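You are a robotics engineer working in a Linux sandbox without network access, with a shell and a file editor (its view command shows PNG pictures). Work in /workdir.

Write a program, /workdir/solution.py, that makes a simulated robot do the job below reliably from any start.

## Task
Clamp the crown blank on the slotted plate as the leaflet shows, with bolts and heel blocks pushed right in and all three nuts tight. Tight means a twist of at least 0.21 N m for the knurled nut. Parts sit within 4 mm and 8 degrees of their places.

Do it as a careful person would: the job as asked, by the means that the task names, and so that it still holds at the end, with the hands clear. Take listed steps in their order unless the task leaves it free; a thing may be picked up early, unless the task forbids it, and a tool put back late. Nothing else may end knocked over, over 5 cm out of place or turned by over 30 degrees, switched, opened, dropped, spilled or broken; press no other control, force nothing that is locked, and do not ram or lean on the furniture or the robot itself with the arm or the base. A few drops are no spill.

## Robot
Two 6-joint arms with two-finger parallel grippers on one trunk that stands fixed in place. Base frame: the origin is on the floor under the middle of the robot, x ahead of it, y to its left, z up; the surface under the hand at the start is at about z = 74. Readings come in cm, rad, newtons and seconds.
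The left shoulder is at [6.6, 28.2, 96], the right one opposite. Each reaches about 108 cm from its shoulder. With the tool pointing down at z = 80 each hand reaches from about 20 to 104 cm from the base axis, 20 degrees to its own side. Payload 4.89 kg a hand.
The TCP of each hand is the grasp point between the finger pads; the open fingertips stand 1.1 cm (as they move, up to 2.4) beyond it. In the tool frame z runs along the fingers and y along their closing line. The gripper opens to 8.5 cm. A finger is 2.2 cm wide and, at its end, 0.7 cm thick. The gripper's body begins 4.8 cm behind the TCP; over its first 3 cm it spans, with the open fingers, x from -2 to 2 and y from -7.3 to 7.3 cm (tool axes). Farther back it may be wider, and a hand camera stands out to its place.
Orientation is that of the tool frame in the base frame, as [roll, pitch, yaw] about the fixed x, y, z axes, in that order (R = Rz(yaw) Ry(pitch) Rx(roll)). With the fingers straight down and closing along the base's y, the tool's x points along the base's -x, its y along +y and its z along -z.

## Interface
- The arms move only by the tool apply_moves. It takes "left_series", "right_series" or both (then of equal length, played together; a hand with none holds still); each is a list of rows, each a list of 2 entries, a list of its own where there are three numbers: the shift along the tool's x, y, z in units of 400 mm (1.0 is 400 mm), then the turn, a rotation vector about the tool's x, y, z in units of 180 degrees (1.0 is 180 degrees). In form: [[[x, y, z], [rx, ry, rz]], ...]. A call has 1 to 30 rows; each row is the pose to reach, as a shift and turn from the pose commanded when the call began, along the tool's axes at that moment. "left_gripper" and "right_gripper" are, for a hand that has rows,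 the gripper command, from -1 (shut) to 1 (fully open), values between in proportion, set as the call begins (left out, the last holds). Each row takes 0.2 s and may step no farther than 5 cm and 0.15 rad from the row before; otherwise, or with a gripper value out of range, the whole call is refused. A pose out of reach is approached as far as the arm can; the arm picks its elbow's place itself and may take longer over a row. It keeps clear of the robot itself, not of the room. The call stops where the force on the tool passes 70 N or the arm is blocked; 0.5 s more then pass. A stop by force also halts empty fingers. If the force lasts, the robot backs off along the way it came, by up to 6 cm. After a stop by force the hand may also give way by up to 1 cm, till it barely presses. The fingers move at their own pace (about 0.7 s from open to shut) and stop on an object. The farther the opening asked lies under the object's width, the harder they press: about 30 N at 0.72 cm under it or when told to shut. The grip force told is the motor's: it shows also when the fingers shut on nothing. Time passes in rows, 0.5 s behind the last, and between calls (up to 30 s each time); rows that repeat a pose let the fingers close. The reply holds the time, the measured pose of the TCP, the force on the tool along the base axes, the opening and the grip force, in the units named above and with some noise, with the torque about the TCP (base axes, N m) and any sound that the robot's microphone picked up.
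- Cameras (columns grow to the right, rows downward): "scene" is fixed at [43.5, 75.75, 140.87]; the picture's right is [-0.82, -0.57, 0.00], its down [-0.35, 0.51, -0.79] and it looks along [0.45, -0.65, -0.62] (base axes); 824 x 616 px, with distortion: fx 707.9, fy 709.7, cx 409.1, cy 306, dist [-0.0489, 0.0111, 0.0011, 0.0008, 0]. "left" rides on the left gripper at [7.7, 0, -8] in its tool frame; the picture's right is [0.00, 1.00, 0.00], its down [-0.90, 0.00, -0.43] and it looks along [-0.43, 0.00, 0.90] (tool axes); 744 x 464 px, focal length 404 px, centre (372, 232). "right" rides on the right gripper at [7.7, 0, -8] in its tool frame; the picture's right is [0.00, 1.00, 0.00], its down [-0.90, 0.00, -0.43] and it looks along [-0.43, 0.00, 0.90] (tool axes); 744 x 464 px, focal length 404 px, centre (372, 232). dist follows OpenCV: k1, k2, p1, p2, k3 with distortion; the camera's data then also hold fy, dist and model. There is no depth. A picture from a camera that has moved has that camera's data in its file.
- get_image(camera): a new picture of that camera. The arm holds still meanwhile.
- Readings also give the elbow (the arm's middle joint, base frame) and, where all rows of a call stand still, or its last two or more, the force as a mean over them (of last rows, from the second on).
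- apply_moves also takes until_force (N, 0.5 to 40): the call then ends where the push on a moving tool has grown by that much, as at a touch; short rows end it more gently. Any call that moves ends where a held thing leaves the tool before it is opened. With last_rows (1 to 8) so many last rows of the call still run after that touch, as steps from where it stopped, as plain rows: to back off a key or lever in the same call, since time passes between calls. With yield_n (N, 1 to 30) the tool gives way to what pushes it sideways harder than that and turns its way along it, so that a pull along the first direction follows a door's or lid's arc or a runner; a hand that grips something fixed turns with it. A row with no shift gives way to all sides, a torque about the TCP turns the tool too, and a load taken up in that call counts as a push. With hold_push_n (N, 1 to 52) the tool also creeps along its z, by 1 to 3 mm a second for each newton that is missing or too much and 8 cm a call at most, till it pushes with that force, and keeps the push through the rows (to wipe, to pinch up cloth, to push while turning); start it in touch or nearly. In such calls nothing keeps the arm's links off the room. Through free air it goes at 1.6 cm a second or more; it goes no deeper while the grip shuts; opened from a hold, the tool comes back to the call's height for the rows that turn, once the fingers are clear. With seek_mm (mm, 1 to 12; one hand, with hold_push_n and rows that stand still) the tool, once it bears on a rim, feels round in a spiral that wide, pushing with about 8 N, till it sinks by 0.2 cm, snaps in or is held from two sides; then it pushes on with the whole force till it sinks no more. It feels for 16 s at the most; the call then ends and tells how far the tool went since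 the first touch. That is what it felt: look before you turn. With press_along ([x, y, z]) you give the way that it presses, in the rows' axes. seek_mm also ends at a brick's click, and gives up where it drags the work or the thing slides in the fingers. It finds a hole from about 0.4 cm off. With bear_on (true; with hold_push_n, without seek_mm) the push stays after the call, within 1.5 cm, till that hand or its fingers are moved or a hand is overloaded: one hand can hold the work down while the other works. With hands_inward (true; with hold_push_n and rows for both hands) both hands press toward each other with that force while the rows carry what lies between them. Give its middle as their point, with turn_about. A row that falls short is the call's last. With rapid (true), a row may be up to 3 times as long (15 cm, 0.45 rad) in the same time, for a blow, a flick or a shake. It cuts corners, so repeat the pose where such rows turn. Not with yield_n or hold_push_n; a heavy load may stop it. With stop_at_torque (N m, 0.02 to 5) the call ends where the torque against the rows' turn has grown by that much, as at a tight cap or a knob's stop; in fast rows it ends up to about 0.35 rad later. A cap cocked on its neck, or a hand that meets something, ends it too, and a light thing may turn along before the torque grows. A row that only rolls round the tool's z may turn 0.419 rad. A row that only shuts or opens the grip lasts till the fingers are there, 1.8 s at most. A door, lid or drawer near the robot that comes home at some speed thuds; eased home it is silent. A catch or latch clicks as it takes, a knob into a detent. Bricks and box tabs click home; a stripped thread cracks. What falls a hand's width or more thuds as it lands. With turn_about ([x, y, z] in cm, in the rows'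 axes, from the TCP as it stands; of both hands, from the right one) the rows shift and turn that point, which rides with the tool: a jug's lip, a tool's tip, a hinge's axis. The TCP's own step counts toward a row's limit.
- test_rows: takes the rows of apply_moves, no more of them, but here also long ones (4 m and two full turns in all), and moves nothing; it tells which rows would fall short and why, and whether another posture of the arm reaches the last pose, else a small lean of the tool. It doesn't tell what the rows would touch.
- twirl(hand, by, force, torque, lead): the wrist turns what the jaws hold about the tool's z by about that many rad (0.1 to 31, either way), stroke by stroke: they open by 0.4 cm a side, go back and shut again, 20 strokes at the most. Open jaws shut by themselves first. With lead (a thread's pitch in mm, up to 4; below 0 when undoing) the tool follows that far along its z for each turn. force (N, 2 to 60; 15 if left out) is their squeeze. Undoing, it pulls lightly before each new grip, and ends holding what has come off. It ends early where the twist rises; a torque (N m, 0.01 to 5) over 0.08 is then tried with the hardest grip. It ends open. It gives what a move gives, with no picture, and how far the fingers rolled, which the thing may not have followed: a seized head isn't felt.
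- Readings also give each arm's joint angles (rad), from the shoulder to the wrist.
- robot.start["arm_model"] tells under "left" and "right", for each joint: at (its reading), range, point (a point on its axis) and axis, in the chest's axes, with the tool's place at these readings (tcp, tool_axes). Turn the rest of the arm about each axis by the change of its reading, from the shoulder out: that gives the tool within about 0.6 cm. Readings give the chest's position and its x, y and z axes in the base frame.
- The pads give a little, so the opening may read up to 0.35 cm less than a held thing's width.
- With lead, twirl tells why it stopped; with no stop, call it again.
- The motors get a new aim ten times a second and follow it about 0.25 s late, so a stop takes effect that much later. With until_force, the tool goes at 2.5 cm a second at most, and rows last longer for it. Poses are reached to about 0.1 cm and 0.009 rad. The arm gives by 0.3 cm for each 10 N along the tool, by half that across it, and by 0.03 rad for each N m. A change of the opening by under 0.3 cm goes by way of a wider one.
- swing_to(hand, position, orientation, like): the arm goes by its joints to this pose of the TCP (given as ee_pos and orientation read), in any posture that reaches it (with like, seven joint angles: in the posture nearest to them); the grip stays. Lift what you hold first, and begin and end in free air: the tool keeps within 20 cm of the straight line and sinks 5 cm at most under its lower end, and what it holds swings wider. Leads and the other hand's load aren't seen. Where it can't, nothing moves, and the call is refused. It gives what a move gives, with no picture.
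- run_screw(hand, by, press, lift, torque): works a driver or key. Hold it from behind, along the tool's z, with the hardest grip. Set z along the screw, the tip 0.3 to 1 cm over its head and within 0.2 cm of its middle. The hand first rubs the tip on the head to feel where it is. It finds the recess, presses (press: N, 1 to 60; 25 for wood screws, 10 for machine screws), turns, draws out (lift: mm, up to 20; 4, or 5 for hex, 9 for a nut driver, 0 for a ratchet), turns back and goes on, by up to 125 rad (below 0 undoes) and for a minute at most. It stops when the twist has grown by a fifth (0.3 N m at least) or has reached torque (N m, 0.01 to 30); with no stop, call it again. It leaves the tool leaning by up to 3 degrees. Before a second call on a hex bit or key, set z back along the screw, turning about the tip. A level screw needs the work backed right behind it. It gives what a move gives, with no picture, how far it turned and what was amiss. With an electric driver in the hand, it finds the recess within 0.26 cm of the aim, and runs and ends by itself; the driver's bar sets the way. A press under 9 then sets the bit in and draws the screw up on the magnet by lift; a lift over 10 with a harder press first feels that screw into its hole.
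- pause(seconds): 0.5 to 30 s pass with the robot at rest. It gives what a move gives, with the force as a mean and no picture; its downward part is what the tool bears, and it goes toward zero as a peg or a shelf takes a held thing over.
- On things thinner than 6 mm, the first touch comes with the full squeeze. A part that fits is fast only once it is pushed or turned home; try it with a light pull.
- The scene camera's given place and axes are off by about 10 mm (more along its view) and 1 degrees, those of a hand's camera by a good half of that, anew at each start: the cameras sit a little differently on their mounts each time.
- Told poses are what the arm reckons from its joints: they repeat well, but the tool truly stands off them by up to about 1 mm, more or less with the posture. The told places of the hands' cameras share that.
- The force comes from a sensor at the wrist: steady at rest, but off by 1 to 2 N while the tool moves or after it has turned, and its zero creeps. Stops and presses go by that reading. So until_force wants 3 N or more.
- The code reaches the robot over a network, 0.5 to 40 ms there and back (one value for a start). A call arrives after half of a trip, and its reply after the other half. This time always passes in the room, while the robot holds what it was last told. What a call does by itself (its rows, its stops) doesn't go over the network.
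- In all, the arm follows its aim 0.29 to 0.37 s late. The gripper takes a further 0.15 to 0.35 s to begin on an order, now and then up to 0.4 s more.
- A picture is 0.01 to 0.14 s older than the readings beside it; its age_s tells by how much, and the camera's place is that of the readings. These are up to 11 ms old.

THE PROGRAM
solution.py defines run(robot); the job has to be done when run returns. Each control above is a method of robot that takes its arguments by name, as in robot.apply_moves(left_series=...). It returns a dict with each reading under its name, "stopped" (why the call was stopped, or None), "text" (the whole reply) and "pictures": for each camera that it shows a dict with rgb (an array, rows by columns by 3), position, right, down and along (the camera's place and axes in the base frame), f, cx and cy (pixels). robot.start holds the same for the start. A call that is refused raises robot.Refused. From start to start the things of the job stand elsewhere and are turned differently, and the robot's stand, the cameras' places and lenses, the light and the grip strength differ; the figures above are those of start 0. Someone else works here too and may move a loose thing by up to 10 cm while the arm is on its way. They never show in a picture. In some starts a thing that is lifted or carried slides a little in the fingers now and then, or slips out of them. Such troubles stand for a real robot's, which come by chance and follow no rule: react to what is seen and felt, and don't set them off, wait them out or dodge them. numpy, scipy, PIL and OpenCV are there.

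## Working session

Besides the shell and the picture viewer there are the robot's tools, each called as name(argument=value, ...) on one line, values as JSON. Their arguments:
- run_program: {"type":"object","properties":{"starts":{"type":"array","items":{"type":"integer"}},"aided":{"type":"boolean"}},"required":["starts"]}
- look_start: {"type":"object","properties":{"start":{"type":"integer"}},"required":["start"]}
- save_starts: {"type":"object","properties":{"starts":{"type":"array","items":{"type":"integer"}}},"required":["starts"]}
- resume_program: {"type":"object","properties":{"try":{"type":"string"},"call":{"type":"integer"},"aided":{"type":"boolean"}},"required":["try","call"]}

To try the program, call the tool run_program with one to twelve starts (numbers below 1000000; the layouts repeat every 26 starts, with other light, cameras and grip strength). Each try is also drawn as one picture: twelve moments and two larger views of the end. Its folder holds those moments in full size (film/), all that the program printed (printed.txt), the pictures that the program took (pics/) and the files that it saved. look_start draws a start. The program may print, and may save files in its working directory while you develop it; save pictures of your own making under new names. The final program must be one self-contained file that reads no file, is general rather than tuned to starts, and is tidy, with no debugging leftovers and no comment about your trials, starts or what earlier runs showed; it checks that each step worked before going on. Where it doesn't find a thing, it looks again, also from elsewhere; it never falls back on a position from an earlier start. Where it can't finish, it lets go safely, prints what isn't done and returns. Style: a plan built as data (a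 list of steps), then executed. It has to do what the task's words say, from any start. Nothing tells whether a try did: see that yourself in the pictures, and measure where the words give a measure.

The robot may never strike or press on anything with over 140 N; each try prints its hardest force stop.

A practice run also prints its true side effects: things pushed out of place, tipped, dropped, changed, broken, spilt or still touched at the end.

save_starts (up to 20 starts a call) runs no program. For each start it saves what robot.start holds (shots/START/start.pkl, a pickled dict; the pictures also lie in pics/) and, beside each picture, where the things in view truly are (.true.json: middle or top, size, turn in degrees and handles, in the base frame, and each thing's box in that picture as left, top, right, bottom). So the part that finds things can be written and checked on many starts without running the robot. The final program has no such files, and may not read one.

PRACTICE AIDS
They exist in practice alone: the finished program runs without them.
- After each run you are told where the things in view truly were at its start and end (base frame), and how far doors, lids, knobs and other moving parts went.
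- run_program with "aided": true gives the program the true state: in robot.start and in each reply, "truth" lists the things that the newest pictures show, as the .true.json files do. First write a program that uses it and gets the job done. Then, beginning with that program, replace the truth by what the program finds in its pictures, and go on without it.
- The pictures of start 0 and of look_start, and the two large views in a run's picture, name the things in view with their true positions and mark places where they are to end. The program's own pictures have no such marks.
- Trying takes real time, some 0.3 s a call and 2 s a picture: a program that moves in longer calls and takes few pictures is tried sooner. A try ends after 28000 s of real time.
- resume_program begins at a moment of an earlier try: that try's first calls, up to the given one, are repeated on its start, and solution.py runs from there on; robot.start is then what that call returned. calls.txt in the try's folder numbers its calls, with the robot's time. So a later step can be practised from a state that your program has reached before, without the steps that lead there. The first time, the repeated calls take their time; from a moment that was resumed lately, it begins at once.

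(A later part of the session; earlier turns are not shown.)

```bash
cd /workdir && cat src/c_*.py
```

```text
# ------------------------------------------------------ the things of the job
# A thing's frame has its origin under it, where it stands, and z up.

ROUND = 24                      # a round thing is tried in so many turns
RIM, PLATE_TOP = 1.2, 3.0       # heights of the green base and of the plate
SLOTS = 2 * PI / 3 * np.arange(3)
ON_FOOT, ON_HEAD = (0, 0, -1), (0, 0, 1)


@dataclass(frozen=True)
class Pinch:
    """A pair of faces or flanks by which a part can be held."""
    point: tuple
    width: float
    face: tuple                 # length and height of what a pad can touch
    turns: tuple = (0,)         # of the closing line about z, from the part's y, in degrees
    cost: float = 0.0


@dataclass(eq=False)
class Kind:
    name: str
    shape: Shape
    colours: tuple = ()         # one for each solid; the last is looked for
    count: int = 1
    symmetry: int = 1
    downs: tuple = (ON_FOOT,)   # what may point down when it lies on a flat
    pinches: tuple = ()

    @cached_property
    def turns(self):
        return np.array([about_z(2 * PI * k / self.symmetry) for k in range(self.symmetry)])

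    @cached_property
    def sag(self):
        """How far it can slide down in the fingers without leaving them."""
        return self.shape.hull[:, 2].max() - self.pinches[0].point[2] + 0.9

    def resting(self, down):
        """Its pose on a flat, with its middle over the origin."""
        axis = np.cross(down, -UP) if any(down[:2]) else (0, 1, 0)
        T = pose(rotvec=unit(axis) * np.arccos(-unit(down)[2]))
        return shifted(T, -np.r_[apply(T, self.shape.middle)[:2], apply(T, self.shape.hull)[:, 2].min()])

    @cached_property
    def rests(self):
        return [about_z(2 * PI * k / ROUND) @ self.resting(down) for down in self.downs
                for k in range(ROUND if any(down[:2]) else ROUND // self.symmetry)]


def plate_shape():
    shape = Shape(0.15).barrel(1.15, PLATE_TOP, 5.4, 0.24).ring(12.3, RIM)
    shape.solid(at_height(circle(12.3, 48), 0, RIM)).solid(at_height(circle(9.5, 48), RIM, PLATE_TOP - 0.04))
    for angle in SLOTS:
        slot = about_z(angle)
        for z, notch in ((PLATE_TOP - 0.04, 0.076), (RIM, 0.132)):
            shape.ring(9.5, z, arc=(angle + notch, angle + SLOTS[1] - notch))
        side = np.array([(9.47, 0.72), (9.08, 0.52), (4.42, 0.52)])
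        lips = apply(slot, at_height(np.r_[side, side[::-1] * (1, -1)], PLATE_TOP))
        for a, b in zip(lips, lips[1:]):
            shape.line(a, b)
        shape.ring(0.58, PLATE_TOP, -3.1 * slot[:2, 0])
        shape.solid(at_height(circle(0.7, 8, -11 * slot[:2, 0]), RIM, RIM + 0.6))
    return shape


CUPS = [(-2.3, y) for y in (-5.2, 0, 5.2)]
PEGS = [(1.92, y) for y in (-5.2, 0, 5.2)]


def rack_shape():
    shape = Shape(0.3).prism(oblong(7.75, 15.1), 0, 0.95)
    for cup, peg in zip(CUPS, PEGS):
        shape.barrel(0.9, 0.95, 2.3, at=cup).ring(0.53, 2.3, cup)
        shape.solid(at_height(circle(0.8, 12, peg), 0.95, 1.8))
    return shape


def tee_foot(length, neck, height):
    return Shape().prism(oblong(length, 1.8, 0.12), 0, 0.78).prism(oblong(neck, 0.97, 0.1), 0.78, height)


PLATE = Kind("slotted plate", plate_shape(), symmetry=3)
LEAFLET = Kind("leaflet", Shape().solid([(x, y, z) for x, z in ((0, 0), (0, 0.7), (15, 26.7), (21, 0))
                                         for y in (-21.2, 21.2)]))
RACK = Kind("rack", rack_shape(), ("pale",) * 7)
BUTTON = Kind(
    "rest button", Shape(0.1).barrel(0.48, 0, 1.2).barrel(0.77, 1.19, 2.2), ("brass",) * 2,
    count=3, symmetry=ROUND, downs=(ON_FOOT, (1, 0, -0.26), (1, 0, 0), ON_HEAD),
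    pinches=(Pinch((0, 0, 1.7), 1.58, (0, 1.0)),))
BLANK = Kind(
    "crown blank", Shape().barrel(4.18, 0, 1.49).barrel(2.57, 1.49, 3.76).ring(1.25, 3.77), ("pale",) * 2,
    symmetry=ROUND, downs=(ON_FOOT, (1, 0, 0), ON_HEAD),
    pinches=(Pinch((0, 0, 2.7), 5.2, (0, 2.2)),))
BOLT = Kind(
    "tee bolt", tee_foot(2.4, 2.14, 1.6).barrel(0.48, 1.6, 5.2).barrel(0.44, 5.2, 7.9), ("dark",) * 4,
    count=3, symmetry=2, downs=(ON_FOOT, (0, 1, 0.066), (1, 0, 0.108)),
    pinches=tuple(Pinch((0, 0, z), 0.96, (0, 2.0), tuple(range(0, 180, 15)), cost)
                  for z, cost in ((3.0, 0), (4.0, 0.8))))
HEEL = Kind(
    "heel block", tee_foot(2.2, 1.9, 1.8).prism(oblong(2.16, 2.36), 1.8, 4.3), ("dark", "dark", "blue"),
    count=3, symmetry=2, downs=(ON_FOOT, (1, 0, 0), (0, 1, 0), ON_HEAD),
    pinches=(Pinch((0, 0, 3.1), 2.4, (1.6, 2.0)), Pinch((0, 0, 3.1), 2.2, (1.6, 2.0), (90,))))
STRAP = Kind(
    "strap clamp",
    Shape().prism([(3.3, 1.2), (-1.3, 1.2), (-2.5, 0.6), (-2.5, -0.6), (-1.3, -1.2), (3.3, -1.2)], 0, 1.4)
    .ring(0.6, 1.39), ("dark",),
    count=3, downs=(ON_FOOT, (0, 1, 0), (0, -1, 0)),
    pinches=(Pinch((0.5, 0, 0.7), 2.4, (1.6, 1.4), (0, 180)), Pinch((2.2, 0, 0.7), 2.4, (1.6, 1.4), (0, 180), 1),
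             Pinch((0.4, 0, 0.7), 5.8, (1.2, 1.4), (90, 270), 2)))
WASHER = Kind(
    "washer", Shape(0.1).barrel(1.17, 0, 0.4).ring(0.58, 0.4), ("pale",),
    count=3, symmetry=ROUND, pinches=(Pinch((0, 0, 0.2), 2.4, (0, 0.4)),))
NUT = Kind(
    "knurled nut", Shape(0.1).barrel(0.95, 0, 0.5).barrel(1.36, 0.5, 1.6).ring(0.55, 1.6), ("brass",) * 2,
    count=3, symmetry=ROUND, downs=(ON_FOOT, (1, 0, 0), ON_HEAD),
    pinches=(Pinch((0, 0, 1.05), 2.8, (0, 1.1)),))
MOVABLE = (RACK, BLANK, HEEL, STRAP, BOLT, NUT, BUTTON, WASHER)


@dataclass(frozen=True)
class Seat:
    """Where a part belongs, along a slot's line, and how it gets there."""
    radius: float
    height: float
    entry: float = 0.0          # so far above the seat it meets its hole or pin
    drop: float = 0.0           # so far above the seat it is let go
    run: float = 0.0            # so far it is slid along the slot
    turn: float = 0.0           # so far it is screwed on before it is let go

    def pose(self, plate, slot):
        return plate @ about_z(SLOTS[slot]) @ pose((self.radius, 0, self.height))

    def way(self, plate, slot):
        """The part's poses from the end of its way down till it is let go."""
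        shares = (0, 0.5, 1) if self.run or self.turn else (1,)
        return np.array([self.pose(plate, slot) @ pose(((1 - share) * self.run, 0, self.drop), -share * self.turn * UP)
                         for share in shares])


SEATS = {
    BUTTON: Seat(-3.1, 1.8, entry=1.2, drop=0.35),
    BLANK: Seat(0, 3.98, entry=1.45),
    BOLT: Seat(5.62, RIM, run=5.35),
    HEEL: Seat(7.92, RIM, run=3.0),
    STRAP: Seat(5.62, 5.5, entry=3.6),
    WASHER: Seat(5.62, 6.9, entry=2.2, drop=0.7),
    NUT: Seat(5.62, 8.05, entry=1.05, turn=1.5),
}


@dataclass(eq=False)
class Thing:
    kind: Kind
    pose: np.ndarray
    fixed: bool = False         # it belongs to the room or is already in its place
    score: float = 1.0          # how well the pictures bear it out

    @property
    def middle(self):
        return apply(self.pose, self.kind.shape.middle)

    @property
    def hull(self):
        return apply(self.pose, self.kind.shape.hull)

    def distance(self, points):
        return self.kind.shape.distance(apply(inverse(self.pose), points))


# ------------------------------------------------------------------- the hand

WIDE_OPEN = 8.5
SLACK = 0.9                     # the fingers come and go opened so much wider than the part
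TOOL_DOWN = pose(rotvec=(0, PI, 0))
CAMERA_MOUNT = pose((7.7, 0, -8.1), (0, -0.445, 0)) @ about_z(PI / 2)


def tool_pose(position, heading=0.0, tilt=0.0):
    """Fingers down, with their tips swung toward the heading by tilt and the camera behind them."""
    return pose(position, (0, 0, heading)) @ pose(rotvec=(0, -tilt, 0)) @ TOOL_DOWN


def fingertip(gap):
    """How far the tips stand beyond the TCP; they swing on links."""
    return np.sqrt(5.65 ** 2 - (gap / 2 - 0.72) ** 2) - 3.37


def finger_shape(gap):
    """The fingers as their camera sees them, with the edges of the pads."""
    shape, inner, outer, tip = Shape(0.08), gap / 2, gap / 2 + 0.69, fingertip(gap)
    for side in (1, -1):
        for a, b in (((1.03, inner + 0.1, -0.14), (1.03, outer - 0.1, -0.14)), ((0.8, inner, 0), (-0.8, inner, 0)),
                     ((-1.08, inner, -0.3), (-1.08, inner, -3.4)), ((1.08, outer, -0.3), (1.08, outer, -3.4))):
            shape.line(*(np.array([a, b]) * (1, side, 1) + tip * UP))
        for half, profile in ((1.12, ((0, 0), (0.75, 0), (0.75, 3.8), (0, 3.8))),
                              (0.9, ((0.7, 0.4), (1.4, 0.6), (2.0, 3.8), (0.7, 3.8))),
                              (2.0, ((0.1, 3.7), (1.4, 3.7), (1.6, 7), (-inner * 0.6, 7))),
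                              (1.2, ((0, 3.4), (2.0, 3.4), (3.5, 4.5), (6.4, 8), (0, 8)))):
            shape.solid([(x, side * (inner + y), tip - back) for x in (-half, half) for y, back in profile])
    return shape


@lru_cache(maxsize=None)
def hand_balls(gap):
    """Balls (x, y, z, radius) in the tool frame that stand for the hand, from this gap to SLACK wider."""
    finger = [(x, y, 0, 0) for x in np.linspace(-1.08, 1.08, 5) for y in (0, 0.72)]
    finger += [(x, y, back, 0) for x in (-1.1, 1.1) for y in (0, 0.72) for back in (0.7, 1.4, 2.1, 3)]
    finger += [(x, 1.45, back, 0) for x in (-0.8, 0, 0.8) for back in (0.7, 1.6, 2.5)]
    finger += [(-1.2, 0.9, 4.5, 0.9), (1.2, 0.9, 4.5, 0.9), (0, 1.3, 3.3, 0.9), (0, 2.2, 4.8, 1.3)]
    balls = [(x, gap / 2 + y + SLACK / 2 * (y > 0), fingertip(gap) - back, r) for x, y, back, r in finger]
    balls += [(0, 5.5, -6.5, 2.0), (0, 2, -7.5, 2.4), (8.8, 0.8, -10.2, 3.0)]
    balls += [(x, -y, z, r) for x, y, z, r in balls]
    balls += [(5.5, 0, -12.2, 2.0), (-4.7, 0, -11.5, 3.2)]
    return np.array(balls + [(0, 0, -11, 4.8), (0, 0, -15, 5.0), (0, 0, -19, 5.0), (0, 0, -24.2, 6.5)])
```

```bash
cd /workdir && cat src/d_*.py src/e_*.py
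```

```text
# --------------------------------------------------------------------- seeing

COLOURS = ("wood", "brass", "blue", "green", "dark", "pale")


def tints(image):
    """Redness, yellowness and lightness of each pixel."""
    red, green, blue = cv2.split(np.log(image + 8))
    return np.dstack([red - green, green - blue, green])


def table_tint(tint, usual):
    wood = tint[(abs(tint - (0.22, 0.31, 5)) < (0.13, 0.14, 0.9)).all(-1)]
    return np.median(wood, 0) if wood.size > 0.03 * tint.size else usual


def colour_layers(image, tint):
    """How well each pixel fits each of COLOURS, from its tint against the table's."""
    red, yellow, light = cv2.split(tint.astype(np.float32))
    glare = ramp(image[..., :2].min(-1), 225, 245) * ramp(light, 0.12, 0.22)
    wood = ramp(abs(red), 0.14, 0.07) * ramp(abs(yellow), 0.18, 0.1) * ramp(abs(light + 0.15), 0.6, 0.4)
    brass = np.maximum(ramp(yellow - 1.2 * np.minimum(red, 0) * (light > 0.2), 0.12, 0.3),
                       glare * ramp(yellow, -0.25, -0.1))
    blue = ramp(yellow, -0.4, -0.52)
    green = ramp(red, -0.24, -0.34) * ramp(yellow, -0.36, -0.26)
    plain = (1 - green) * (1 - blue) * (1 - brass)
    dark = plain * ramp(light + 1.2 * np.minimum(yellow, 0), -0.4, -0.7)
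    pale = plain * ramp(yellow, -0.08, -0.17) * ramp(light, -0.7, -0.3)
    return np.dstack([wood, brass, blue, green, dark, pale])


class Picture:
    """A picture of a hand camera. Its place follows the arm's latest calibration."""

    def __init__(self, arm, shot):
        self.arm, self.fingers = arm, finger_shape(arm.gap)
        self.focal, self.centre = shot["f"], np.array([shot["cx"], shot["cy"]]) - 0.5
        axes = Rotation.from_matrix(np.c_[shot["right"], shot["down"], shot["along"]])
        self.told = pose(shot["position"], axes.as_rotvec()) @ inverse(CAMERA_MOUNT)
        self.image = cv2.GaussianBlur(np.asarray(shot["rgb"], np.float32), (0, 0), 0.6)
        self.grain = np.median(norm(np.diff(self.image[::8], axis=1)))
        tint = tints(self.image)
        arm.table_tint = table_tint(tint[::4, ::4], arm.table_tint)
        self.layers = colour_layers(self.image, tint - arm.table_tint).astype(np.float16)
        self.open = ~self.mask(self.fingers, self.tool, 3)
        self.open[:4] = self.open[-4:] = self.open[:, :4] = self.open[:, -4:] = False

    @property
    def tool(self):
        return self.arm.frame @ self.told

    @property
    def camera(self):
        return self.tool @ self.arm.mount

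    @property
    def eye(self):
        return self.camera[:3, 3]

    def project(self, points):
        local = apply(inverse(self.camera), points)
        return local[..., :2] / np.maximum(local[..., 2:], 0.5) * self.focal + self.centre

    def rays(self, pixels):
        return np.c_[(np.atleast_2d(pixels) - self.centre) / self.focal,
                     np.ones(np.size(pixels) // 2)] @ self.camera[:3, :3].T

    def scale(self, point):
        """Pixels to the cm at this point."""
        return self.focal / max(apply(inverse(self.camera), point)[2], 1)

    def index(self, pixels):
        column, row = np.moveaxis(np.rint(pixels).astype(int), -1, 0)
        return row.clip(0, self.image.shape[0] - 1), column.clip(0, self.image.shape[1] - 1)

    def layer(self, colour):
        return self.layers[..., COLOURS.index(colour)]

    def mask(self, shape, T, margin=0):
        mask = np.zeros(self.image.shape[:2], np.uint8)
        for corners in shape.corners:
            cv2.fillConvexPoly(mask, cv2.convexHull(np.rint(self.project(apply(T, corners))).astype(np.int32)), 1)
        return cv2.dilate(mask, np.ones((2 * margin + 1,) * 2)) > 0

    def sees(self, points, others=()):
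        """Which points are in the picture and hidden neither by the fingers nor by the other things."""
        seen, eye = self.open[self.index(self.project(points))], self.eye
        rays = unit(points - eye)
        for thing in others:
            toward = thing.middle - eye
            if (toward @ toward - (rays[seen] @ toward) ** 2 < thing.kind.shape.radius ** 2).any():
                local = inverse(thing.pose)
                seen[seen] = ~thing.kind.shape.hides(apply(local, eye), apply(local, (points - 0.4 * rays)[seen]))
        return seen

    def outline(self, shape, T):
        """The edge points that face the camera, with their pixels and the normals there."""
        eye = apply(inverse(T), self.eye)
        points, tangents = shape.edges(eye)
        facing = ~shape.hides(eye, points)
        return self.trace(apply(T, points[facing]), tangents[facing] @ T[:3, :3].T)

    def trace(self, points, tangents):
        pixels = self.project(points)
        return points, pixels, unit(self.project(points + 0.01 * tangents) - pixels)[:, ::-1] * (1, -1)

    def match(self, outline, keep, reach):
        """Seeks an edge within reach (px) of each kept point.

        Gives the points, the px that each goes along its normal per cm, the offsets found and their weights.
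        """
        points, pixels, normals = (values[keep] for values in outline)
        if not len(points):
            return points, points, np.zeros(0), np.zeros(0)
        across = np.arange(-reach - 1, reach + 1.1, 0.5)
        line = pixels[:, None] + normals[:, None] * across[:, None]
        along = normals[:, None, ::-1] * (1, -1)
        strips = [cv2.remap(self.image, (line + k * along).astype(np.float32), None, cv2.INTER_CUBIC,
                            borderMode=cv2.BORDER_REPLICATE) for k in (-0.75, 0.75)]
        profile, sideways = (strips[0] + strips[1]) / 2, norm(strips[0] - strips[1])[:, 2:-2] / 1.5
        contrast = norm(profile[:, 2:] - profile[:, :-2])
        before, here, after = contrast[:, :-2], contrast[:, 1:-1], contrast[:, 2:]
        merit = here * (here >= before) * (here >= after) * np.exp(-(across[2:-2] / reach) ** 2)
        best = np.arange(len(points)), merit.argmax(1)
        bend = np.minimum(before[best] - 2 * here[best] + after[best], -1e-6)
        offsets = across[2:-2][best[1]] + np.clip(0.25 * (before[best] - after[best]) / bend, -0.5, 0.5)
        slopes = np.c_[normals * self.focal, -(normals * (pixels - self.centre)).sum(1)]
        slopes = slopes / apply(inverse(self.camera), points)[:, 2:] @ self.camera[:3, :3].T
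        weights = ramp(here[best] - 2 * self.grain, 0.5, 4) * ramp(sideways[best] / (here[best] + 0.1), 0.7, 0.35)
        return points, slopes, offsets, weights * (merit[best] > 0)

    def edges(self, shape, T, reach, others=()):
        outline = self.outline(shape, T)
        return self.match(outline, self.sees(outline[0], others), reach)

    def finger_edges(self, reach):
        outline = self.trace(apply(self.tool, self.fingers.points), self.fingers.tangents @ self.tool[:3, :3].T)
        return self.match(outline, (abs(outline[1] - self.centre) < self.centre - 8).all(1), reach)

    def probes(self, kind, T, width):
        """Pairs of pixels astride the thing's edges, with the colours due there (-1 beside the thing)."""
        points, pixels, normals = (values[::len(values) // 60 + 1] for values in self.outline(kind.shape, T))
        pairs = pixels + np.multiply.outer((-1, 1), normals) * max(1.6, width * self.scale(T[:3, 3]))
        local = inverse(T)
        ends = apply(local, self.eye + self.rays(pairs.reshape(-1, 2)))
        entries = kind.shape.entries(apply(local, self.eye), ends, 0)
        colours = np.array([COLOURS.index(colour) for colour in kind.colours])[entries.argmin(0)]
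        return points, pairs, np.where(np.isfinite(entries.min(0)), colours, -1).reshape(2, -1)

    def best_shift(self, kind, T, shifts):
        """Of these shifts (px) of the thing, the one that suits the picture best, and how well."""
        _, pairs, due = self.probes(kind, T, 0.16)
        at = self.index(pairs + shifts[:, None, None])
        inside, seen = due >= 0, self.open[at]
        colour = self.layers[(*at, np.where(inside, due, COLOURS.index(kind.colours[-1])))] * seen
        tones = self.image[at]
        contrast = ramp(abs(tones[:, 0] - tones[:, 1]).sum(-1), 12, 60) * seen.all(1)
        weights = np.where(inside, 1 / max(inside.sum(), 1), -0.5 / max((~inside).sum(), 1))
        merit = (colour * weights).sum((1, 2)) + contrast.mean(1)
        return shifts[merit.argmax()], merit.max()

    def likeness(self, kind, T, others=()):
        """How well edges and colours bear the thing out (0 to 1), and what share of it is in view."""
        outline = self.outline(kind.shape, T)
        seen = self.sees(outline[0], others)
        points, pairs, due = self.probes(kind, T, 0.16)
        inside = (due >= 0) & self.sees(points, others)
        if seen.sum() < 10 or inside.sum() < 4:
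            return 0.0, 0.0
        _, _, offsets, weights = self.match(outline, seen, 2)
        support = np.mean(weights * np.exp(-(offsets / np.hypot(1.1, 0.05 * self.scale(T[:3, 3]))) ** 2))
        fill = self.layers[(*self.index(pairs[inside]), due[inside])].astype(float).mean()
        return support * (0.2 + 0.8 * ramp(fill, 0.1, 0.7)), seen.mean()


def motion_rows(points, slopes, centre, axes):
    """How the offsets change with a shift along the axes and a turn about them through centre."""
    return np.c_[slopes @ axes, np.cross(points - centre, slopes) @ axes]


def robust_step(rows, offsets, weights, reach, spread, moved):
    """Least squares that discounts stray edges and holds the whole move to about spread."""
    step, stiffness = np.zeros(len(spread)), np.maximum(spread, 1e-6) ** -2.0
    for tolerance in np.array([2, 2, 2, 1, 1, 1, 1]) * reach / 5:
        trust = weights / (1 + ((offsets - rows @ step) / tolerance) ** 2)
        step = np.linalg.solve(rows.T * trust @ rows + np.diag(stiffness), rows.T @ (trust * offsets) - stiffness * moved)
    return step


FLAT = (0.5, 0.5, 0, 0, 0, 0.2)
FREE = (0.5, 0.5, 0.5, 0.2, 0.2, 0.2)


def fit(shape, T, pictures, spread=FLAT, reaches=(5, 3, 2), others=(), axes=np.eye(3)):
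    """Moves T till the shape's edges lie on those of the pictures. spread: how far it may go and turn."""
    moved = np.zeros(6)
    for reach in reaches:
        found = [picture.edges(shape, T, reach, others) for picture in pictures]
        points, slopes, offsets, weights = map(np.concatenate, zip(*found))
        centre = apply(T, shape.middle)
        step = robust_step(motion_rows(points, slopes, centre, axes), offsets,
                           weights * 30 / (weights.sum() + 60), reach, spread, moved)
        T = shifted(turned(T, axes @ step[3:], centre), axes @ step[:3])
        moved += step
    return T


# ------------------------------------------------------------------- the arms

class Setback(Exception):
    """Something did not go as planned."""


FULL_STRETCH = 81.1             # of upper arm and forearm, less a margin
FULL_ROLL = 2.95                # of the last joint, less a margin


class Arm:
    """One arm with its hand and camera. Poses are those of the TCP."""

    def __init__(self, robot, side):
        self.robot, self.side, self.sign = robot, side, 1 if side == "left" else -1
        self.base = np.add(robot.start["chest position"], robot.start["arm_model"][side]["point"][0])
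        self.frame = np.eye(4)          # from what this arm reckons to the frame that both share
        self.mount = CAMERA_MOUNT
        self.lag = np.zeros(3)          # from the told pose to the one that the camera's data give
        self.table_tint = np.array([0.19, 0.3, 4.9])
        self.rest = tool_pose(self.base + (44, 6 * self.sign, 9))
        self.read(robot.start)

    def read(self, reply):
        readings = {name: reply[f"{self.side}_{name}"] for name in
                    ("ee_pos", "orientation", "ft_force", "wrist_torque", "finger_gap", "finger_force")}
        self.told = pose(readings["ee_pos"], Rotation.from_euler("xyz", readings["orientation"]).as_rotvec())
        self.force, self.torque = np.array(readings["ft_force"]), np.array(readings["wrist_torque"])
        self.gap, self.squeeze = readings["finger_gap"], readings["finger_force"]

    @property
    def pose(self):
        return self.frame @ shifted(self.told, self.lag)

    def look(self):
        picture = Picture(self, self.robot.get_image(camera=self.side)["pictures"][self.side])
        self.lag = picture.told[:3, 3] - self.told[:3, 3]
        return picture

    def posture(self, poses):
        """For these poses: the arm's stretch, the last joint's angle and the places of two wrist joints."""
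        wrist = poses[..., :3, 3] - 24.2 * poses[..., :3, 2]
        out = wrist - self.base
        heading = np.arctan2(out[..., 1], out[..., 0]) + self.sign * np.arcsin(13.4 / np.maximum(norm(out[..., :2]), 14))
        across = np.stack([-np.sin(heading), np.cos(heading), 0 * heading], -1)
        ahead = unit(np.cross(poses[..., :3, 2], across))
        joints = np.stack([wrist - 10 * ahead, wrist - 10 * ahead + 13.4 * self.sign * across], -2)
        roll = np.arctan2(-(ahead * poses[..., :3, 1]).sum(-1), -(ahead * poses[..., :3, 0]).sum(-1))
        return norm(joints[..., 1, :] - self.base), roll, joints

    def strain(self, poses):
        """How awkward these poses are; inf where they are out of reach."""
        stretch, roll, _ = self.posture(poses)
        lean = np.arccos(np.clip(-poses[..., 2, 2], -1, 1))
        able = (stretch < FULL_STRETCH) & (abs(roll) < FULL_ROLL) & (lean < rad(56))
        able &= self.sign * poses[..., 1, 3] > -24
        return np.where(able, (lean / rad(30)) ** 2 + 0.6 * ramp(stretch, 78, FULL_STRETCH) + 0.12 * abs(roll), np.inf)

    def heading_to(self, point):
        return np.arctan2(point[1] - self.base[1], point[0] - self.base[0])

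    def within_reach(self, T):
        for _ in range(3):
            excess = max(0, self.posture(T)[0] - FULL_STRETCH - 0.1)
            T = shifted(T, excess * unit((self.base - T[:3, 3]) * (1, 1, 0)))
        return T

    def viewpoint(self, point, distance, heading, slant):
        """The pose from which the camera sees the point above the fingers, at this slant from the vertical."""
        T = tool_pose(point, heading, slant - 0.29)
        return self.within_reach(T @ pose(-CAMERA_MOUNT[:3, 3] - distance * np.array([-np.sin(0.29), 0, np.cos(0.29)])))

    def route(self, A, B, step=4.5):
        """Poses from A to B, which turn the way that the last joint can go."""
        first, last = self.posture(A)[1], self.posture(B)[1]
        A, B = A @ about_z(first), B @ about_z(last)
        distance, angle = apart(A, B)
        count = int(max(distance / step, (angle + abs(last - first)) / 0.14)) + 1
        return [self.within_reach(between(A, B, share) @ about_z(-first - share * (last - first)))
                for share in np.arange(1, count + 1) / count]

    def play(self, poses, gap=None, **options):
        """Goes through the poses. Gives the reason if it stopped short, else None."""
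        if gap is not None:
            options[f"{self.side}_gripper"] = float(np.clip(2 * gap / WIDE_OPEN - 1, -1, 1))
        for first in range(0, len(poses), 30):
            steps = inverse(self.pose) @ np.array(poses[first:first + 30])
            rows = [[(step[:3, 3] / 40).tolist(), (rotvec_of(step) / PI).tolist()] for step in steps]
            reply = self.robot.apply_moves(**{f"{self.side}_series": rows}, **options)
            self.read(reply)
            if reply["stopped"] or "out of reach" in reply["text"]:
                return reply["stopped"] or "out of reach"
        return None

    def move(self, *corners, gap=None, step=4.5):
        """Goes through free air, with a short halt at each corner."""
        poses, last = [], self.pose
        for corner in map(self.within_reach, corners):
            if sum(apart(last, corner)) > 0.02:
                poses += poses[-1:] + self.route(last, corner, step)
                last = corner
        stopped = self.play(poses or [last], gap)
        if stopped:
            raise Setback(stopped)

    def feel(self, T, step, force=5, **options):
        """Goes toward T till something pushes back. Gives how far short it stopped."""
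        self.play(self.route(self.pose, T, step), until_force=force, **options)
        return apart(self.pose, T)[0]

    def set_gap(self, gap):
        self.play([self.pose], gap)
```

```bash
cd /workdir && cat src/f_*.py
```

```text
# ------------------------------------------------------- what is on the table

PLAUSIBLE, CERTAIN = 0.42, 0.55     # scores of a find


def sweep(pictures, marks, centre, span):
    """The pose near centre (x, y, z, yaw) at which the marks (points, colour) show best, and how well."""
    for step in (np.array([2, 2, 1, 0.1]), np.array([0.4, 0.4, 1, 0.02])):
        grid = centre + np.array(list(product(*map(np.arange, -span, span + 1e-6, step))))
        cos, sin = np.cos(grid[:, 3:]), np.sin(grid[:, 3:])
        merit, count = np.zeros(len(grid)), np.zeros(len(grid))
        for (x, y, z), colour in ((points.T, colour) for points, colour in marks):
            points = grid[:, None, :3] + np.stack([cos * x - sin * y, sin * x + cos * y, 0 * cos + z], -1)
            for picture in pictures:
                at = picture.index(picture.project(points))
                merit += (picture.layer(colour)[at] * picture.open[at]).sum(1, dtype=float)
                count += picture.open[at].sum(1)
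        best = (merit / (count + 80)).argmax()
        centre, span = grid[best], np.minimum(span, step)
    return pose(centre[:3], centre[3] * UP), merit[best] / (count[best] + 4)


def hit(picture, pixel, height):
    """Where the sight line of a pixel passes this height."""
    ray = picture.rays(pixel)[0]
    return picture.eye + ray * (height - picture.eye[2]) / min(ray[2], -0.05)


def offset_between(kind, A, B):
    """Distance and angle between two poses of a thing, which turns that look the same don't count in."""
    distance = norm(apply(A, kind.shape.middle) - apply(B, kind.shape.middle))
    if kind.symmetry == ROUND:
        return distance, lean_of(inverse(A) @ B)
    return distance, min(apart(A, B @ turn)[1] for turn in kind.turns)


def overlap(a, b):
    if norm(a.middle - b.middle) > a.kind.shape.radius + b.kind.shape.radius:
        return False
    return any(other.distance(apply(one.pose, [solid.mean(0) for solid in one.kind.shape.corners])).min() < 0.15
               for one, other in ((a, b), (b, a)))


def best_find(finds):
    return max(filter(None, finds), key=lambda thing: thing.score, default=None)


def spot_plate(pictures, near, span):
    """Where the plate's green rim shows, or None."""
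    marks = [(at_height(circle(radius, 24), z), colour) for radius, z, colour in
             ((8.8, PLATE_TOP, "pale"), (10.3, RIM, "green"), (11.7, RIM, "green"), (13.2, RIM, "wood"))]
    T, merit = sweep(pictures, marks, np.r_[near, 0], np.array([*span, 0, 0]))
    return T[:3, 3] if merit > 0.58 else None


def turn_to_slots(picture, centre):
    """The plate's pose, with its first slot toward the robot."""
    def support(turn):
        _, _, offsets, weights = picture.edges(PLATE.shape, T @ about_z(turn), 3)
        return np.mean(weights * np.exp(-(offsets / 2) ** 2))
    T = fit(PLATE.shape, pose(centre), [picture], (1, 1, 1, 0, 0, 0), (10, 7, 5, 3))
    return T @ about_z(max(np.arange(SLOTS[1], SLOTS[2], 0.02), key=support))


def calibrate(arm, pictures, centre):
    """Fits the camera's mount to the edges of the plate and of the fingers. Gives the plate's pose, or None."""
    centres = {picture: spot_plate([picture], centre, (4, 4)) for picture in pictures}
    pictures = [picture for picture in pictures if centres[picture] is not None]
    if len(pictures) < 3:
        return None
    plate = turn_to_slots(pictures[0], centres[pictures[0]])
    sightings = [inverse(picture.camera) @ fit(PLATE.shape, pose(centres[picture], rotvec_of(plate)), [picture],
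                                               (1, 1, 1, 0.01, 0.01, 0.02), (10, 7, 5, 3, 2)) for picture in pictures]
    spread, moved = np.array([1, 1, 1, 0.02, 0.02, 0.02, 2, 2, 2, 0, 0, 0.2]), np.zeros(12)
    for reach in (60, 10, 6, 4, 2, 2):
        rows, offsets, weights = [], [], []
        for picture, sighting in zip(pictures, sightings):
            seen = picture.camera @ sighting
            points, slopes, offset, weight = picture.edges(PLATE.shape, seen, 2)
            offset += (slopes * (points - apply(plate @ inverse(seen), points))).sum(1)
            found = [(points, slopes, offset, weight, 1)] + [(*picture.finger_edges(reach), 0)] * (reach < 10)
            for points, slopes, offset, weight, on_plate in found:
                rows.append(np.c_[-motion_rows(points, slopes, picture.eye, picture.camera[:3, :3]),
                                  on_plate * motion_rows(points, slopes, plate[:3, 3], np.eye(3))])
                offsets.append(offset)
                weights.append(weight)
        rows, offsets, weights = map(np.concatenate, (rows, offsets, weights))
        step = robust_step(rows, offsets, weights, reach, spread, moved)
        arm.mount = arm.mount @ pose(step[:3], step[3:6])
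        plate = shifted(turned(plate, step[9:], plate[:3, 3]), step[6:9])
        moved += step
    return plate if np.median(abs(offsets[weights > 0])) < 0.7 else None


class World:
    """The things found so far."""

    def __init__(self):
        self.table = 74.0
        self.things = []
        self.spots = None       # points of the table that are well away from its edges
        self.plate = None

    def loose(self, kind=None):
        return [thing for thing in self.things if not thing.fixed and kind in (None, thing.kind)]

    def besides(self, *left_out):
        return [thing for thing in self.things if thing not in left_out]

    def fixtures(self):
        return [thing for thing in self.things if thing.fixed or thing.kind is RACK]

    def rivals(self, thing):
        """The loose things that can't be there if this one is."""
        return [other for other in self.loose() if (other.kind is RACK) == (thing.kind is RACK) and overlap(thing, other)]

    def clearance(self, balls, things, enough=2.0):
        """The room between each set of balls (..., count, 4) and the table or the things, up to enough."""
        points, radii = balls[..., :3].reshape(-1, 3), balls[..., 3].ravel()
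        room = np.minimum(points[:, 2] - self.table - radii, enough)
        for thing in things:
            near = np.flatnonzero(points[:, 2] - radii < thing.hull[:, 2].max() + enough)
            near = near[norm(points[near] - thing.middle) - radii[near] < thing.kind.shape.radius + enough]
            if len(near):
                room[near] = np.minimum(room[near], thing.distance(points[near]) - radii[near])
        return room.reshape(balls.shape[:-1]).min(-1)

    def map_table(self, pictures):
        grid = np.dstack(np.meshgrid(np.arange(44.0, 104, 1.5), np.arange(-48.0, 49, 1.5), self.table))
        votes = 0
        for picture in pictures:
            at = picture.index(picture.project(grid))
            votes += (picture.layer("wood")[at] - 0.4) * picture.open[at]
        wood = cv2.morphologyEx((votes > 0).astype(np.uint8), cv2.MORPH_OPEN, np.ones((3, 3)))
        self.spots = grid[cv2.erode(cv2.dilate(wood, np.ones((9, 9))), np.ones((15, 15)), borderValue=0) > 0]

    def find_leaflet(self, pictures):
        along = np.linspace(-20, 20, 24)
        board = [(x, y, 0.65 + 1.73 * x) for x, y in [*product((0.2, 0.8), along), *product((0.8, 2, 3, 4), (-20.6, -19.5, 19.5, 20.6))]]
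        around = [(x, y, 0.65 + 1.73 * x) for x, y in product((0, 0.8, 2, 3), (-22.5, -21.4, 21.4, 22.5))]
        around += product((-0.6, -1.5), along, [0])
        T, merit = sweep(pictures, [(np.array(board), "pale"), (np.array(around), "wood")],
                         np.array([105, 0, self.table, 0]), np.array([20, 40, 0, 0.6]))
        if merit > 0.7:
            self.things.append(Thing(LEAFLET, T, fixed=True))
        return merit > 0.7

    def unexplained(self, picture, on_fixtures):
        """The pixels over the table that show nothing known."""
        count, labels, stats, _ = cv2.connectedComponentsWithStats((picture.layer("wood") > 0.5).astype(np.uint8))
        wood = np.isin(labels, [k for k in range(1, count) if stats[k, 4] > 4000])
        free = np.zeros(wood.shape, np.uint8)
        if wood.any():
            cv2.fillConvexPoly(free, cv2.convexHull(np.argwhere(wood)[:, ::-1].astype(np.int32)), 1)
        coloured = (free > 0) & picture.open
        grey = coloured.copy()
        for thing in self.things:
            if thing.score > CERTAIN:
                outside = ~picture.mask(thing.kind.shape, thing.pose, 4 if thing.fixed else 2)
                carrier = thing.kind in (PLATE, RACK, BLANK)
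                coloured &= outside | carrier
                grey &= outside | (carrier and on_fixtures)
        return {"brass": coloured, "blue": coloured, "dark": grey, "pale": grey}

    def patches(self, picture, kind, free):
        """Middles and half sizes (px) of the patches of the kind's colour; large ones come in tiles."""
        mask = ((picture.layer(kind.colours[-1]) > 0.5) & free).astype(np.uint8)
        mask = cv2.morphologyEx(cv2.morphologyEx(mask, cv2.MORPH_OPEN, np.ones((3, 3))), cv2.MORPH_CLOSE, np.ones((7, 7)))
        for stats in cv2.connectedComponentsWithStats(mask)[2][1:]:
            corner, size = stats[:2], stats[2:4]
            spot = hit(picture, corner + size / 2, self.table)
            scale = picture.scale(spot)
            tiles = np.ceil(size / (scale * (2.5 * kind.shape.radius + 1)))
            for tile in product(*map(np.arange, tiles)):
                low, high = (corner + (np.add(tile, k) * size / tiles).astype(int) for k in (0, 1))
                area = mask[low[1]:high[1], low[0]:high[0]].sum() / scale ** 2
                if area > 0.1 * kind.shape.radius ** 2 and norm(spot[:2]) < 125:
                    yield (low + high) / 2, (high - low) * (0.25 if tiles.max() == 1 else 0.5) + 0.4 * scale

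    def supports(self, picture, pixel, kind):
        """The heights of what a thing seen at this pixel could be lying on."""
        heights = [self.table]
        for thing in self.things:
            if kind is not RACK and thing.kind in (PLATE, RACK, BLANK):
                for solid in thing.kind.shape.corners:
                    top = solid[:, 2].max() + thing.pose[2, 3]
                    spot = hit(picture, pixel, top + min(kind.shape.middle[2], 1.5))
                    under, over = thing.distance(at_height([spot[:2]], top - 0.3, top + 0.6))
                    if np.ptp(solid[:, 0]) > 4 and under < 0.5 and over > -0.5:
                        heights.append(top)
        return heights

    def guesses(self, picture, kind, pixel, half):
        """The few distinct poses that suit a patch best."""
        found = []
        for height in self.supports(picture, pixel, kind):
            step = max(2, 0.22 * picture.scale(hit(picture, pixel, height)))
            shifts = np.array(list(product(*(np.arange(-h, h, step) for h in half))))
            for rest in kind.rests:
                middle = apply(rest, kind.shape.middle)
                shift, merit = picture.best_shift(kind, shifted(rest, hit(picture, pixel, height + middle[2]) - middle), shifts)
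                found.append((merit, shifted(rest, hit(picture, pixel + shift, height + middle[2]) - middle)))
        chosen = []
        for merit, T in sorted(found, key=lambda guess: -guess[0])[:20]:
            if merit > 0.8 and not any(np.less(offset_between(kind, T, other), (0.7, 0.2)).all() for other in chosen):
                chosen.append(T)
        return chosen[:8]

    def weigh(self, kind, T, pictures, spread=FLAT, least=1.1):
        """The thing as fitted to those pictures that show it best, with its score; None if they show too little."""
        thing = Thing(kind, T)
        others = self.besides(*self.rivals(thing))
        shares = {picture: picture.sees(thing.hull).mean() for picture in pictures}
        views = sorted((picture for picture in pictures if shares[picture] > 0.4),
                       key=lambda picture: -shares[picture] * picture.scale(thing.middle))[:5]
        if not views:
            return None
        thing.pose = fit(kind.shape, T, views, spread, (4, 3, 2) if spread is FLAT else (8, 6, 4, 3, 2, 2), others)
        scores, shares = np.transpose([
            view.likeness(kind, fit(kind.shape, thing.pose, [view], (0.07, 0.07, 0.02, 0, 0, 0), (2,), others), others)
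            for view in views])
        thing.score = scores @ shares / (shares.sum() + 0.1) - 0.04 * (lean_of(thing.pose) > 0.3)
        return thing if shares.sum() > least else None

    def confirm(self, thing, picture):
        """Finds the thing in a close picture, within about a cm of where it should be, and notes its pose."""
        pixel, height = picture.project(thing.middle), thing.middle[2]
        shifts = np.array(list(product(np.linspace(-0.8, 0.8, 15), repeat=2))) * picture.scale(thing.middle)
        shift, _ = picture.best_shift(thing.kind, thing.pose, shifts)
        starts = thing.pose, shifted(thing.pose, hit(picture, pixel + shift, height) - thing.middle)
        seen = best_find(self.weigh(thing.kind, T, [picture], least=0.25) for T in starts)
        if seen is None or seen.score < PLAUSIBLE:
            return False
        thing.pose = seen.pose
        return True

    def admit(self, thing):
        """Takes a find in, unless something better is known there."""
        if thing and thing.score > PLAUSIBLE:
            rivals = self.rivals(thing)
            if all(thing.score > rival.score for rival in rivals):
                self.things = self.besides(*rivals) + [thing]

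    def lacking(self, kind, score=PLAUSIBLE):
        return kind.count - sum(thing.kind is kind and thing.score > score for thing in self.things)

    def search(self, kind, picture, free, pictures):
        for pixel, half in self.patches(picture, kind, free[kind.colours[-1]]):
            poses = [fit(kind.shape, T, [picture]) for T in self.guesses(picture, kind, pixel, half)]
            poses = [T for T in poses if not any(overlap(Thing(kind, T), other) for other in self.fixtures() if other.kind is not kind)]
            scores = [picture.likeness(kind, T)[0] for T in poses]
            best = best_find(self.weigh(kind, T, pictures) for T, score in zip(poses, scores)
                             if score > max(0.25, 0.75 * max(scores)))
            if best and best.score < CERTAIN and kind is not RACK:
                leaning = self.weigh(kind, best.pose, pictures, FREE)
                if leaning and leaning.score > max(best.score + 0.1, CERTAIN):
                    best = leaning
            self.admit(best)

    def search_rack(self, pictures):
        for rack, (kind, places) in product(self.loose(RACK), ((WASHER, at_height(PEGS, 1.8)), (BUTTON, at_height(CUPS, 1.1)))):
            for place in places:
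                self.admit(self.weigh(kind, rack.pose @ pose(place), pictures))

    def take_stock(self, pictures, on_fixtures=False):
        """Checks the loose things that the pictures should show, and seeks those that are lacking."""
        for thing in self.loose():
            seen = self.weigh(thing.kind, thing.pose, pictures) or thing
            thing.pose, thing.score = seen.pose, seen.score
        self.things = [thing for thing in self.things if thing.score > PLAUSIBLE]
        self.search_rack(pictures)
        for picture, kind in product(pictures, MOVABLE):
            if self.lacking(kind, CERTAIN) > 0:
                self.search(kind, picture, self.unexplained(picture, on_fixtures), pictures)
                if kind is RACK:
                    self.search_rack(pictures)
        for kind in MOVABLE:
            spare = sorted(self.loose(kind), key=lambda thing: thing.score)[:max(0, -self.lacking(kind))]
            self.things = self.besides(*spare)
```

```bash
cd /workdir && cat src/g_*.py
```

```text
# ------------------------------------------------- choosing hands and grips

TILTS = rad([sign * tilt for sign in (1, -1) for tilt in (*range(0, 50, 7), *range(56, 180, 11))][1:])
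BITES = list(product((0, 0.3, -0.3, 0.6, -0.6), (0, 0.1, 0.35, 0.6, 0.9)))  # pinch point from the pad's middle line and tip
EASY = 4.5                      # a move of less cost is made without seeking a way by the table


@dataclass
class Grip:
    tool: np.ndarray            # the TCP's pose in the part's frame
    width: float
    cost: float


@dataclass
class Move:
    """A part taken from one pose along a way of poses, with one grip."""
    cost: float = np.inf
    part: Thing = None
    arm: Arm = None
    grip: Grip = None
    start: np.ndarray = None
    way: np.ndarray = None
    final: bool = False


def cheapest(moves):
    return min(moves, key=lambda move: move.cost, default=Move())


@lru_cache(maxsize=None)
def grips_of(kind):
    """All the ways of holding a part; those that cover little of its faces cost more."""
    grips = []
    for pinch, tilt, (aside, depth) in product(kind.pinches, TILTS, BITES):
        tips = tool_pose((0, 0, 0), 0, tilt) @ pose((aside, 0, depth))
        face = [(x * pinch.face[0], 0, z * pinch.face[1]) for x, z in product(np.linspace(-0.45, 0.45, 7), repeat=2)]
        x, _, z = apply(inverse(tips), face).T
        cover = ramp(np.minimum(1.1 - abs(x), -z), 0, 0.5).mean()
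        if cover > (0.7 if kind is BOLT else 0.2):
            cost = pinch.cost + 3 * (1 - cover) ** 2 + 0.3 * abs(aside)
            grips += [Grip(pose(pinch.point, rad(turn) * UP) @ tips @ pose(-fingertip(pinch.width) * UP), pinch.width,
                           cost + 0.3 * abs(np.sin(rad(turn)))) for turn in pinch.turns]
    return grips


def as_balls(points, radius=0.0):
    return np.concatenate([points, np.broadcast_to(radius, points.shape[:-1])[..., None]], -1)


def carried(poses, points):
    """The points, given in a frame, for each of these poses of that frame."""
    return points @ np.swapaxes(poses[..., :3, :3], -1, -2) + poses[..., None, :3, 3]


def arm_balls(arm, poses, gap):
    hand = hand_balls(round(gap, 1))
    return np.concatenate([as_balls(carried(poses, hand[:, :3]), hand[:, 3]), as_balls(arm.posture(poses)[2], 6.5)], -2)


def hover_height(part):
    """From so far above the grip, the fingers clear the part and the camera sees it."""
    return max(4.0, part.hull[:, 2].max() - apply(part.pose, part.kind.pinches[0].point)[2] + 2.8)


class Planner:
    def __init__(self, world, arms):
        self.world, self.arms = world, arms
        self.active = None

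    def crowding(self, arm, poses, grip, things):
        """For each row of TCP poses, how tight it is for the hand; inf if it would touch something."""
        balls = arm_balls(arm, poses, grip.width).reshape(len(poses), -1, 4)
        room, beside = (self.world.clearance(balls + (0, 0, lift, 0), things, 0.7) for lift in (0, 0.6))
        return np.where(room > 0.08, 0.5 * ramp(room, 0.25, 0.08) + 3 * ramp(beside, 0.65, 0.05) ** 2, np.inf)

    def direct(self, part, ways, things, entry=0.0):
        """The cheapest move of the part along one of the ways (rows of poses), clear of the things."""
        kind, best = part.kind, Move()
        loose = [thing for thing in things if not thing.fixed]
        swept = as_balls(carried(raised(ways, 0.3), kind.shape.points[::8])).reshape(len(ways), -1, 4)
        ends = (part.pose @ kind.turns)[:, None], ways[self.world.clearance(swept, loose) > 0.15]
        grips = grips_of(kind)
        for poses in ends:
            downward = poses[:, 0, 2, :3] @ np.reshape([grip.tool[:3, 2] for grip in grips], (-1, 3)).T < -0.55
            grips = [grip for grip, usable in zip(grips, downward.any(0)) if usable]
        for arm in self.arms if grips else ():
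            tools = [poses @ np.array([grip.tool for grip in grips])[:, None, None] for poses in ends]
            strains = [(np.maximum(arm.strain(poses), arm.strain(raised(poses, lift))) + 4 * abs(poses[..., 2, 1])).max(2)
                       for poses, lift in zip(tools, (hover_height(part), entry + kind.sag + 1))]
            costs = np.array([grip.cost for grip in grips]) + 0.3 * (arm is not self.active)
            bounds = costs + strains[0].min(1) + strains[1].min(1)
            for g in np.argsort(bounds):
                if bounds[g] >= best.cost - 0.03:
                    break
                cost, chosen = costs[g], []
                for poses, tool, strain in zip(ends, tools, strains):
                    able = cost + strain[g] < best.cost
                    total = np.where(able, strain[g], np.inf)
                    if able.any():
                        total[able] += self.crowding(arm, tool[g][able], grips[g], things)
                    cost += total.min()
                    chosen.append(poses[total.argmin()])
                if cost < best.cost:
                    best = Move(cost, part, arm, grips[g], chosen[0][0], chosen[1])
        return best

    def free_spots(self, part, price, count):
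        """A few points of the table with room for the part; price tells what each costs besides."""
        spots = self.world.spots
        room = np.min([thing.distance(spots + 0.7 * UP) for thing in self.world.besides(part)], 0)
        room -= norm((part.hull - part.middle)[:, :2]).max()
        costs = np.where(room > 1.2, price(spots) + ramp(room, 5, 1.2), np.inf)
        for _ in range(count):
            if np.isfinite(costs).any():
                spot = spots[costs.argmin()]
                costs[norm(spots - spot) < 8] = np.inf
                yield spot

    def shared_spots(self, part, goal, count):
        """Free spots on the part's way to the goal; those that both hands reach come first."""
        def price(spots):
            reach = np.max([norm((spots - arm.base)[:, :2]) for arm in self.arms], 0)
            return 0.02 * (norm(spots - part.middle) + norm(spots - goal)) + 2 * ramp(reach, 88, 100)
        return self.free_spots(part, price, count)

    def by_the_table(self, part, ways, entry):
        """The first of two moves, between which the part stands on the table."""
        kind, things, best = part.kind, self.world.besides(part), Move()
        for spot in self.shared_spots(part, ways[0, 0, :3, 3], 5):
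            for rest in kind.rests[:ROUND // kind.symmetry:3]:
                stand = Thing(kind, shifted(rest, spot))
                onward = self.direct(stand, ways, things, entry)
                if onward.cost < best.cost:
                    first = self.direct(part, (stand.pose @ kind.turns)[:, None], things)
                    first.cost += onward.cost + 1.5
                    best = cheapest([best, first])
            if best.cost < 2 * EASY:
                break
        return best

    def onto_table(self, part, spots, rests):
        ways = np.array([shifted(rest, spot) @ turn for spot in spots for rest in rests
                         for turn in (part.kind.turns if lean_of(rest) < 0.1 else part.kind.turns[::12] if part.kind.symmetry == ROUND else part.kind.turns)])
        return self.direct(part, ways[:, None], self.world.besides(part)) if len(ways) else Move()

    def turn_over(self, part, goal):
        """A move that leaves the part nearer to upright."""
        rests = [rest for rest in part.kind.rests if lean_of(rest) < lean_of(part.pose) - 0.8]
        return self.onto_table(part, self.shared_spots(part, goal, 2), rests)

    def make_room(self, part, ways, entry):
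        """A move that takes another part out of this one's way."""
        fixtures = self.world.fixtures()
        move = self.direct(part, ways, fixtures, entry)
        if move.part is None:
            move = self.direct(part, raised(part.pose @ part.kind.turns, 0.1)[:, None], fixtures)
        needed = [as_balls(carried(ways[0], part.kind.shape.points[::8])).reshape(-1, 4)]
        if move.part:
            needed.append(arm_balls(move.arm, np.r_[[move.start], move.way] @ move.grip.tool, move.grip.width).reshape(-1, 4))
        needed = np.vstack(needed)
        needed = needed[needed[:, 2] - needed[:, 3] < self.world.table + 9]
        for other in self.world.besides(part, *fixtures):
            if (other.distance(needed[:, :3]) - needed[:, 3]).min() < 0.3:
                def price(spots, other=other):
                    room = (norm(spots[:, None, :2] - needed[:, :2]) - needed[:, 3]).min(1)
                    return np.where(room > other.kind.shape.radius + 3, 0.05 * norm(spots - other.middle), np.inf)
                lying = other.kind.resting(-other.pose[2, :3])
                rests = [about_z(turn) @ lying for turn in np.arange(0, 2 * PI, PI / 6)]
                yield self.onto_table(other, self.free_spots(other, price, 2), rests)

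    def next_move(self, kind, slot):
        """The move that brings one of the loose parts of this kind to its seat, or nearer to that."""
        seat, parts = SEATS[kind], self.world.loose(kind)
        ways = seat.way(self.world.plate.pose, slot) @ kind.turns[:, None]
        best = cheapest(self.direct(part, ways, self.world.besides(part), seat.entry) for part in parts)
        best.final = True
        if best.cost > EASY:
            best = cheapest([best] + [self.by_the_table(part, ways, seat.entry) for part in parts])
        if best.part is None:
            best = cheapest(self.turn_over(part, ways[0, 0, :3, 3]) for part in parts)
        if best.part is None:
            best = cheapest(move for part in parts for move in self.make_room(part, ways, seat.entry))
        if best.part is None:
            raise Setback(f"no hand can get at a {kind.name}")
        return best
```

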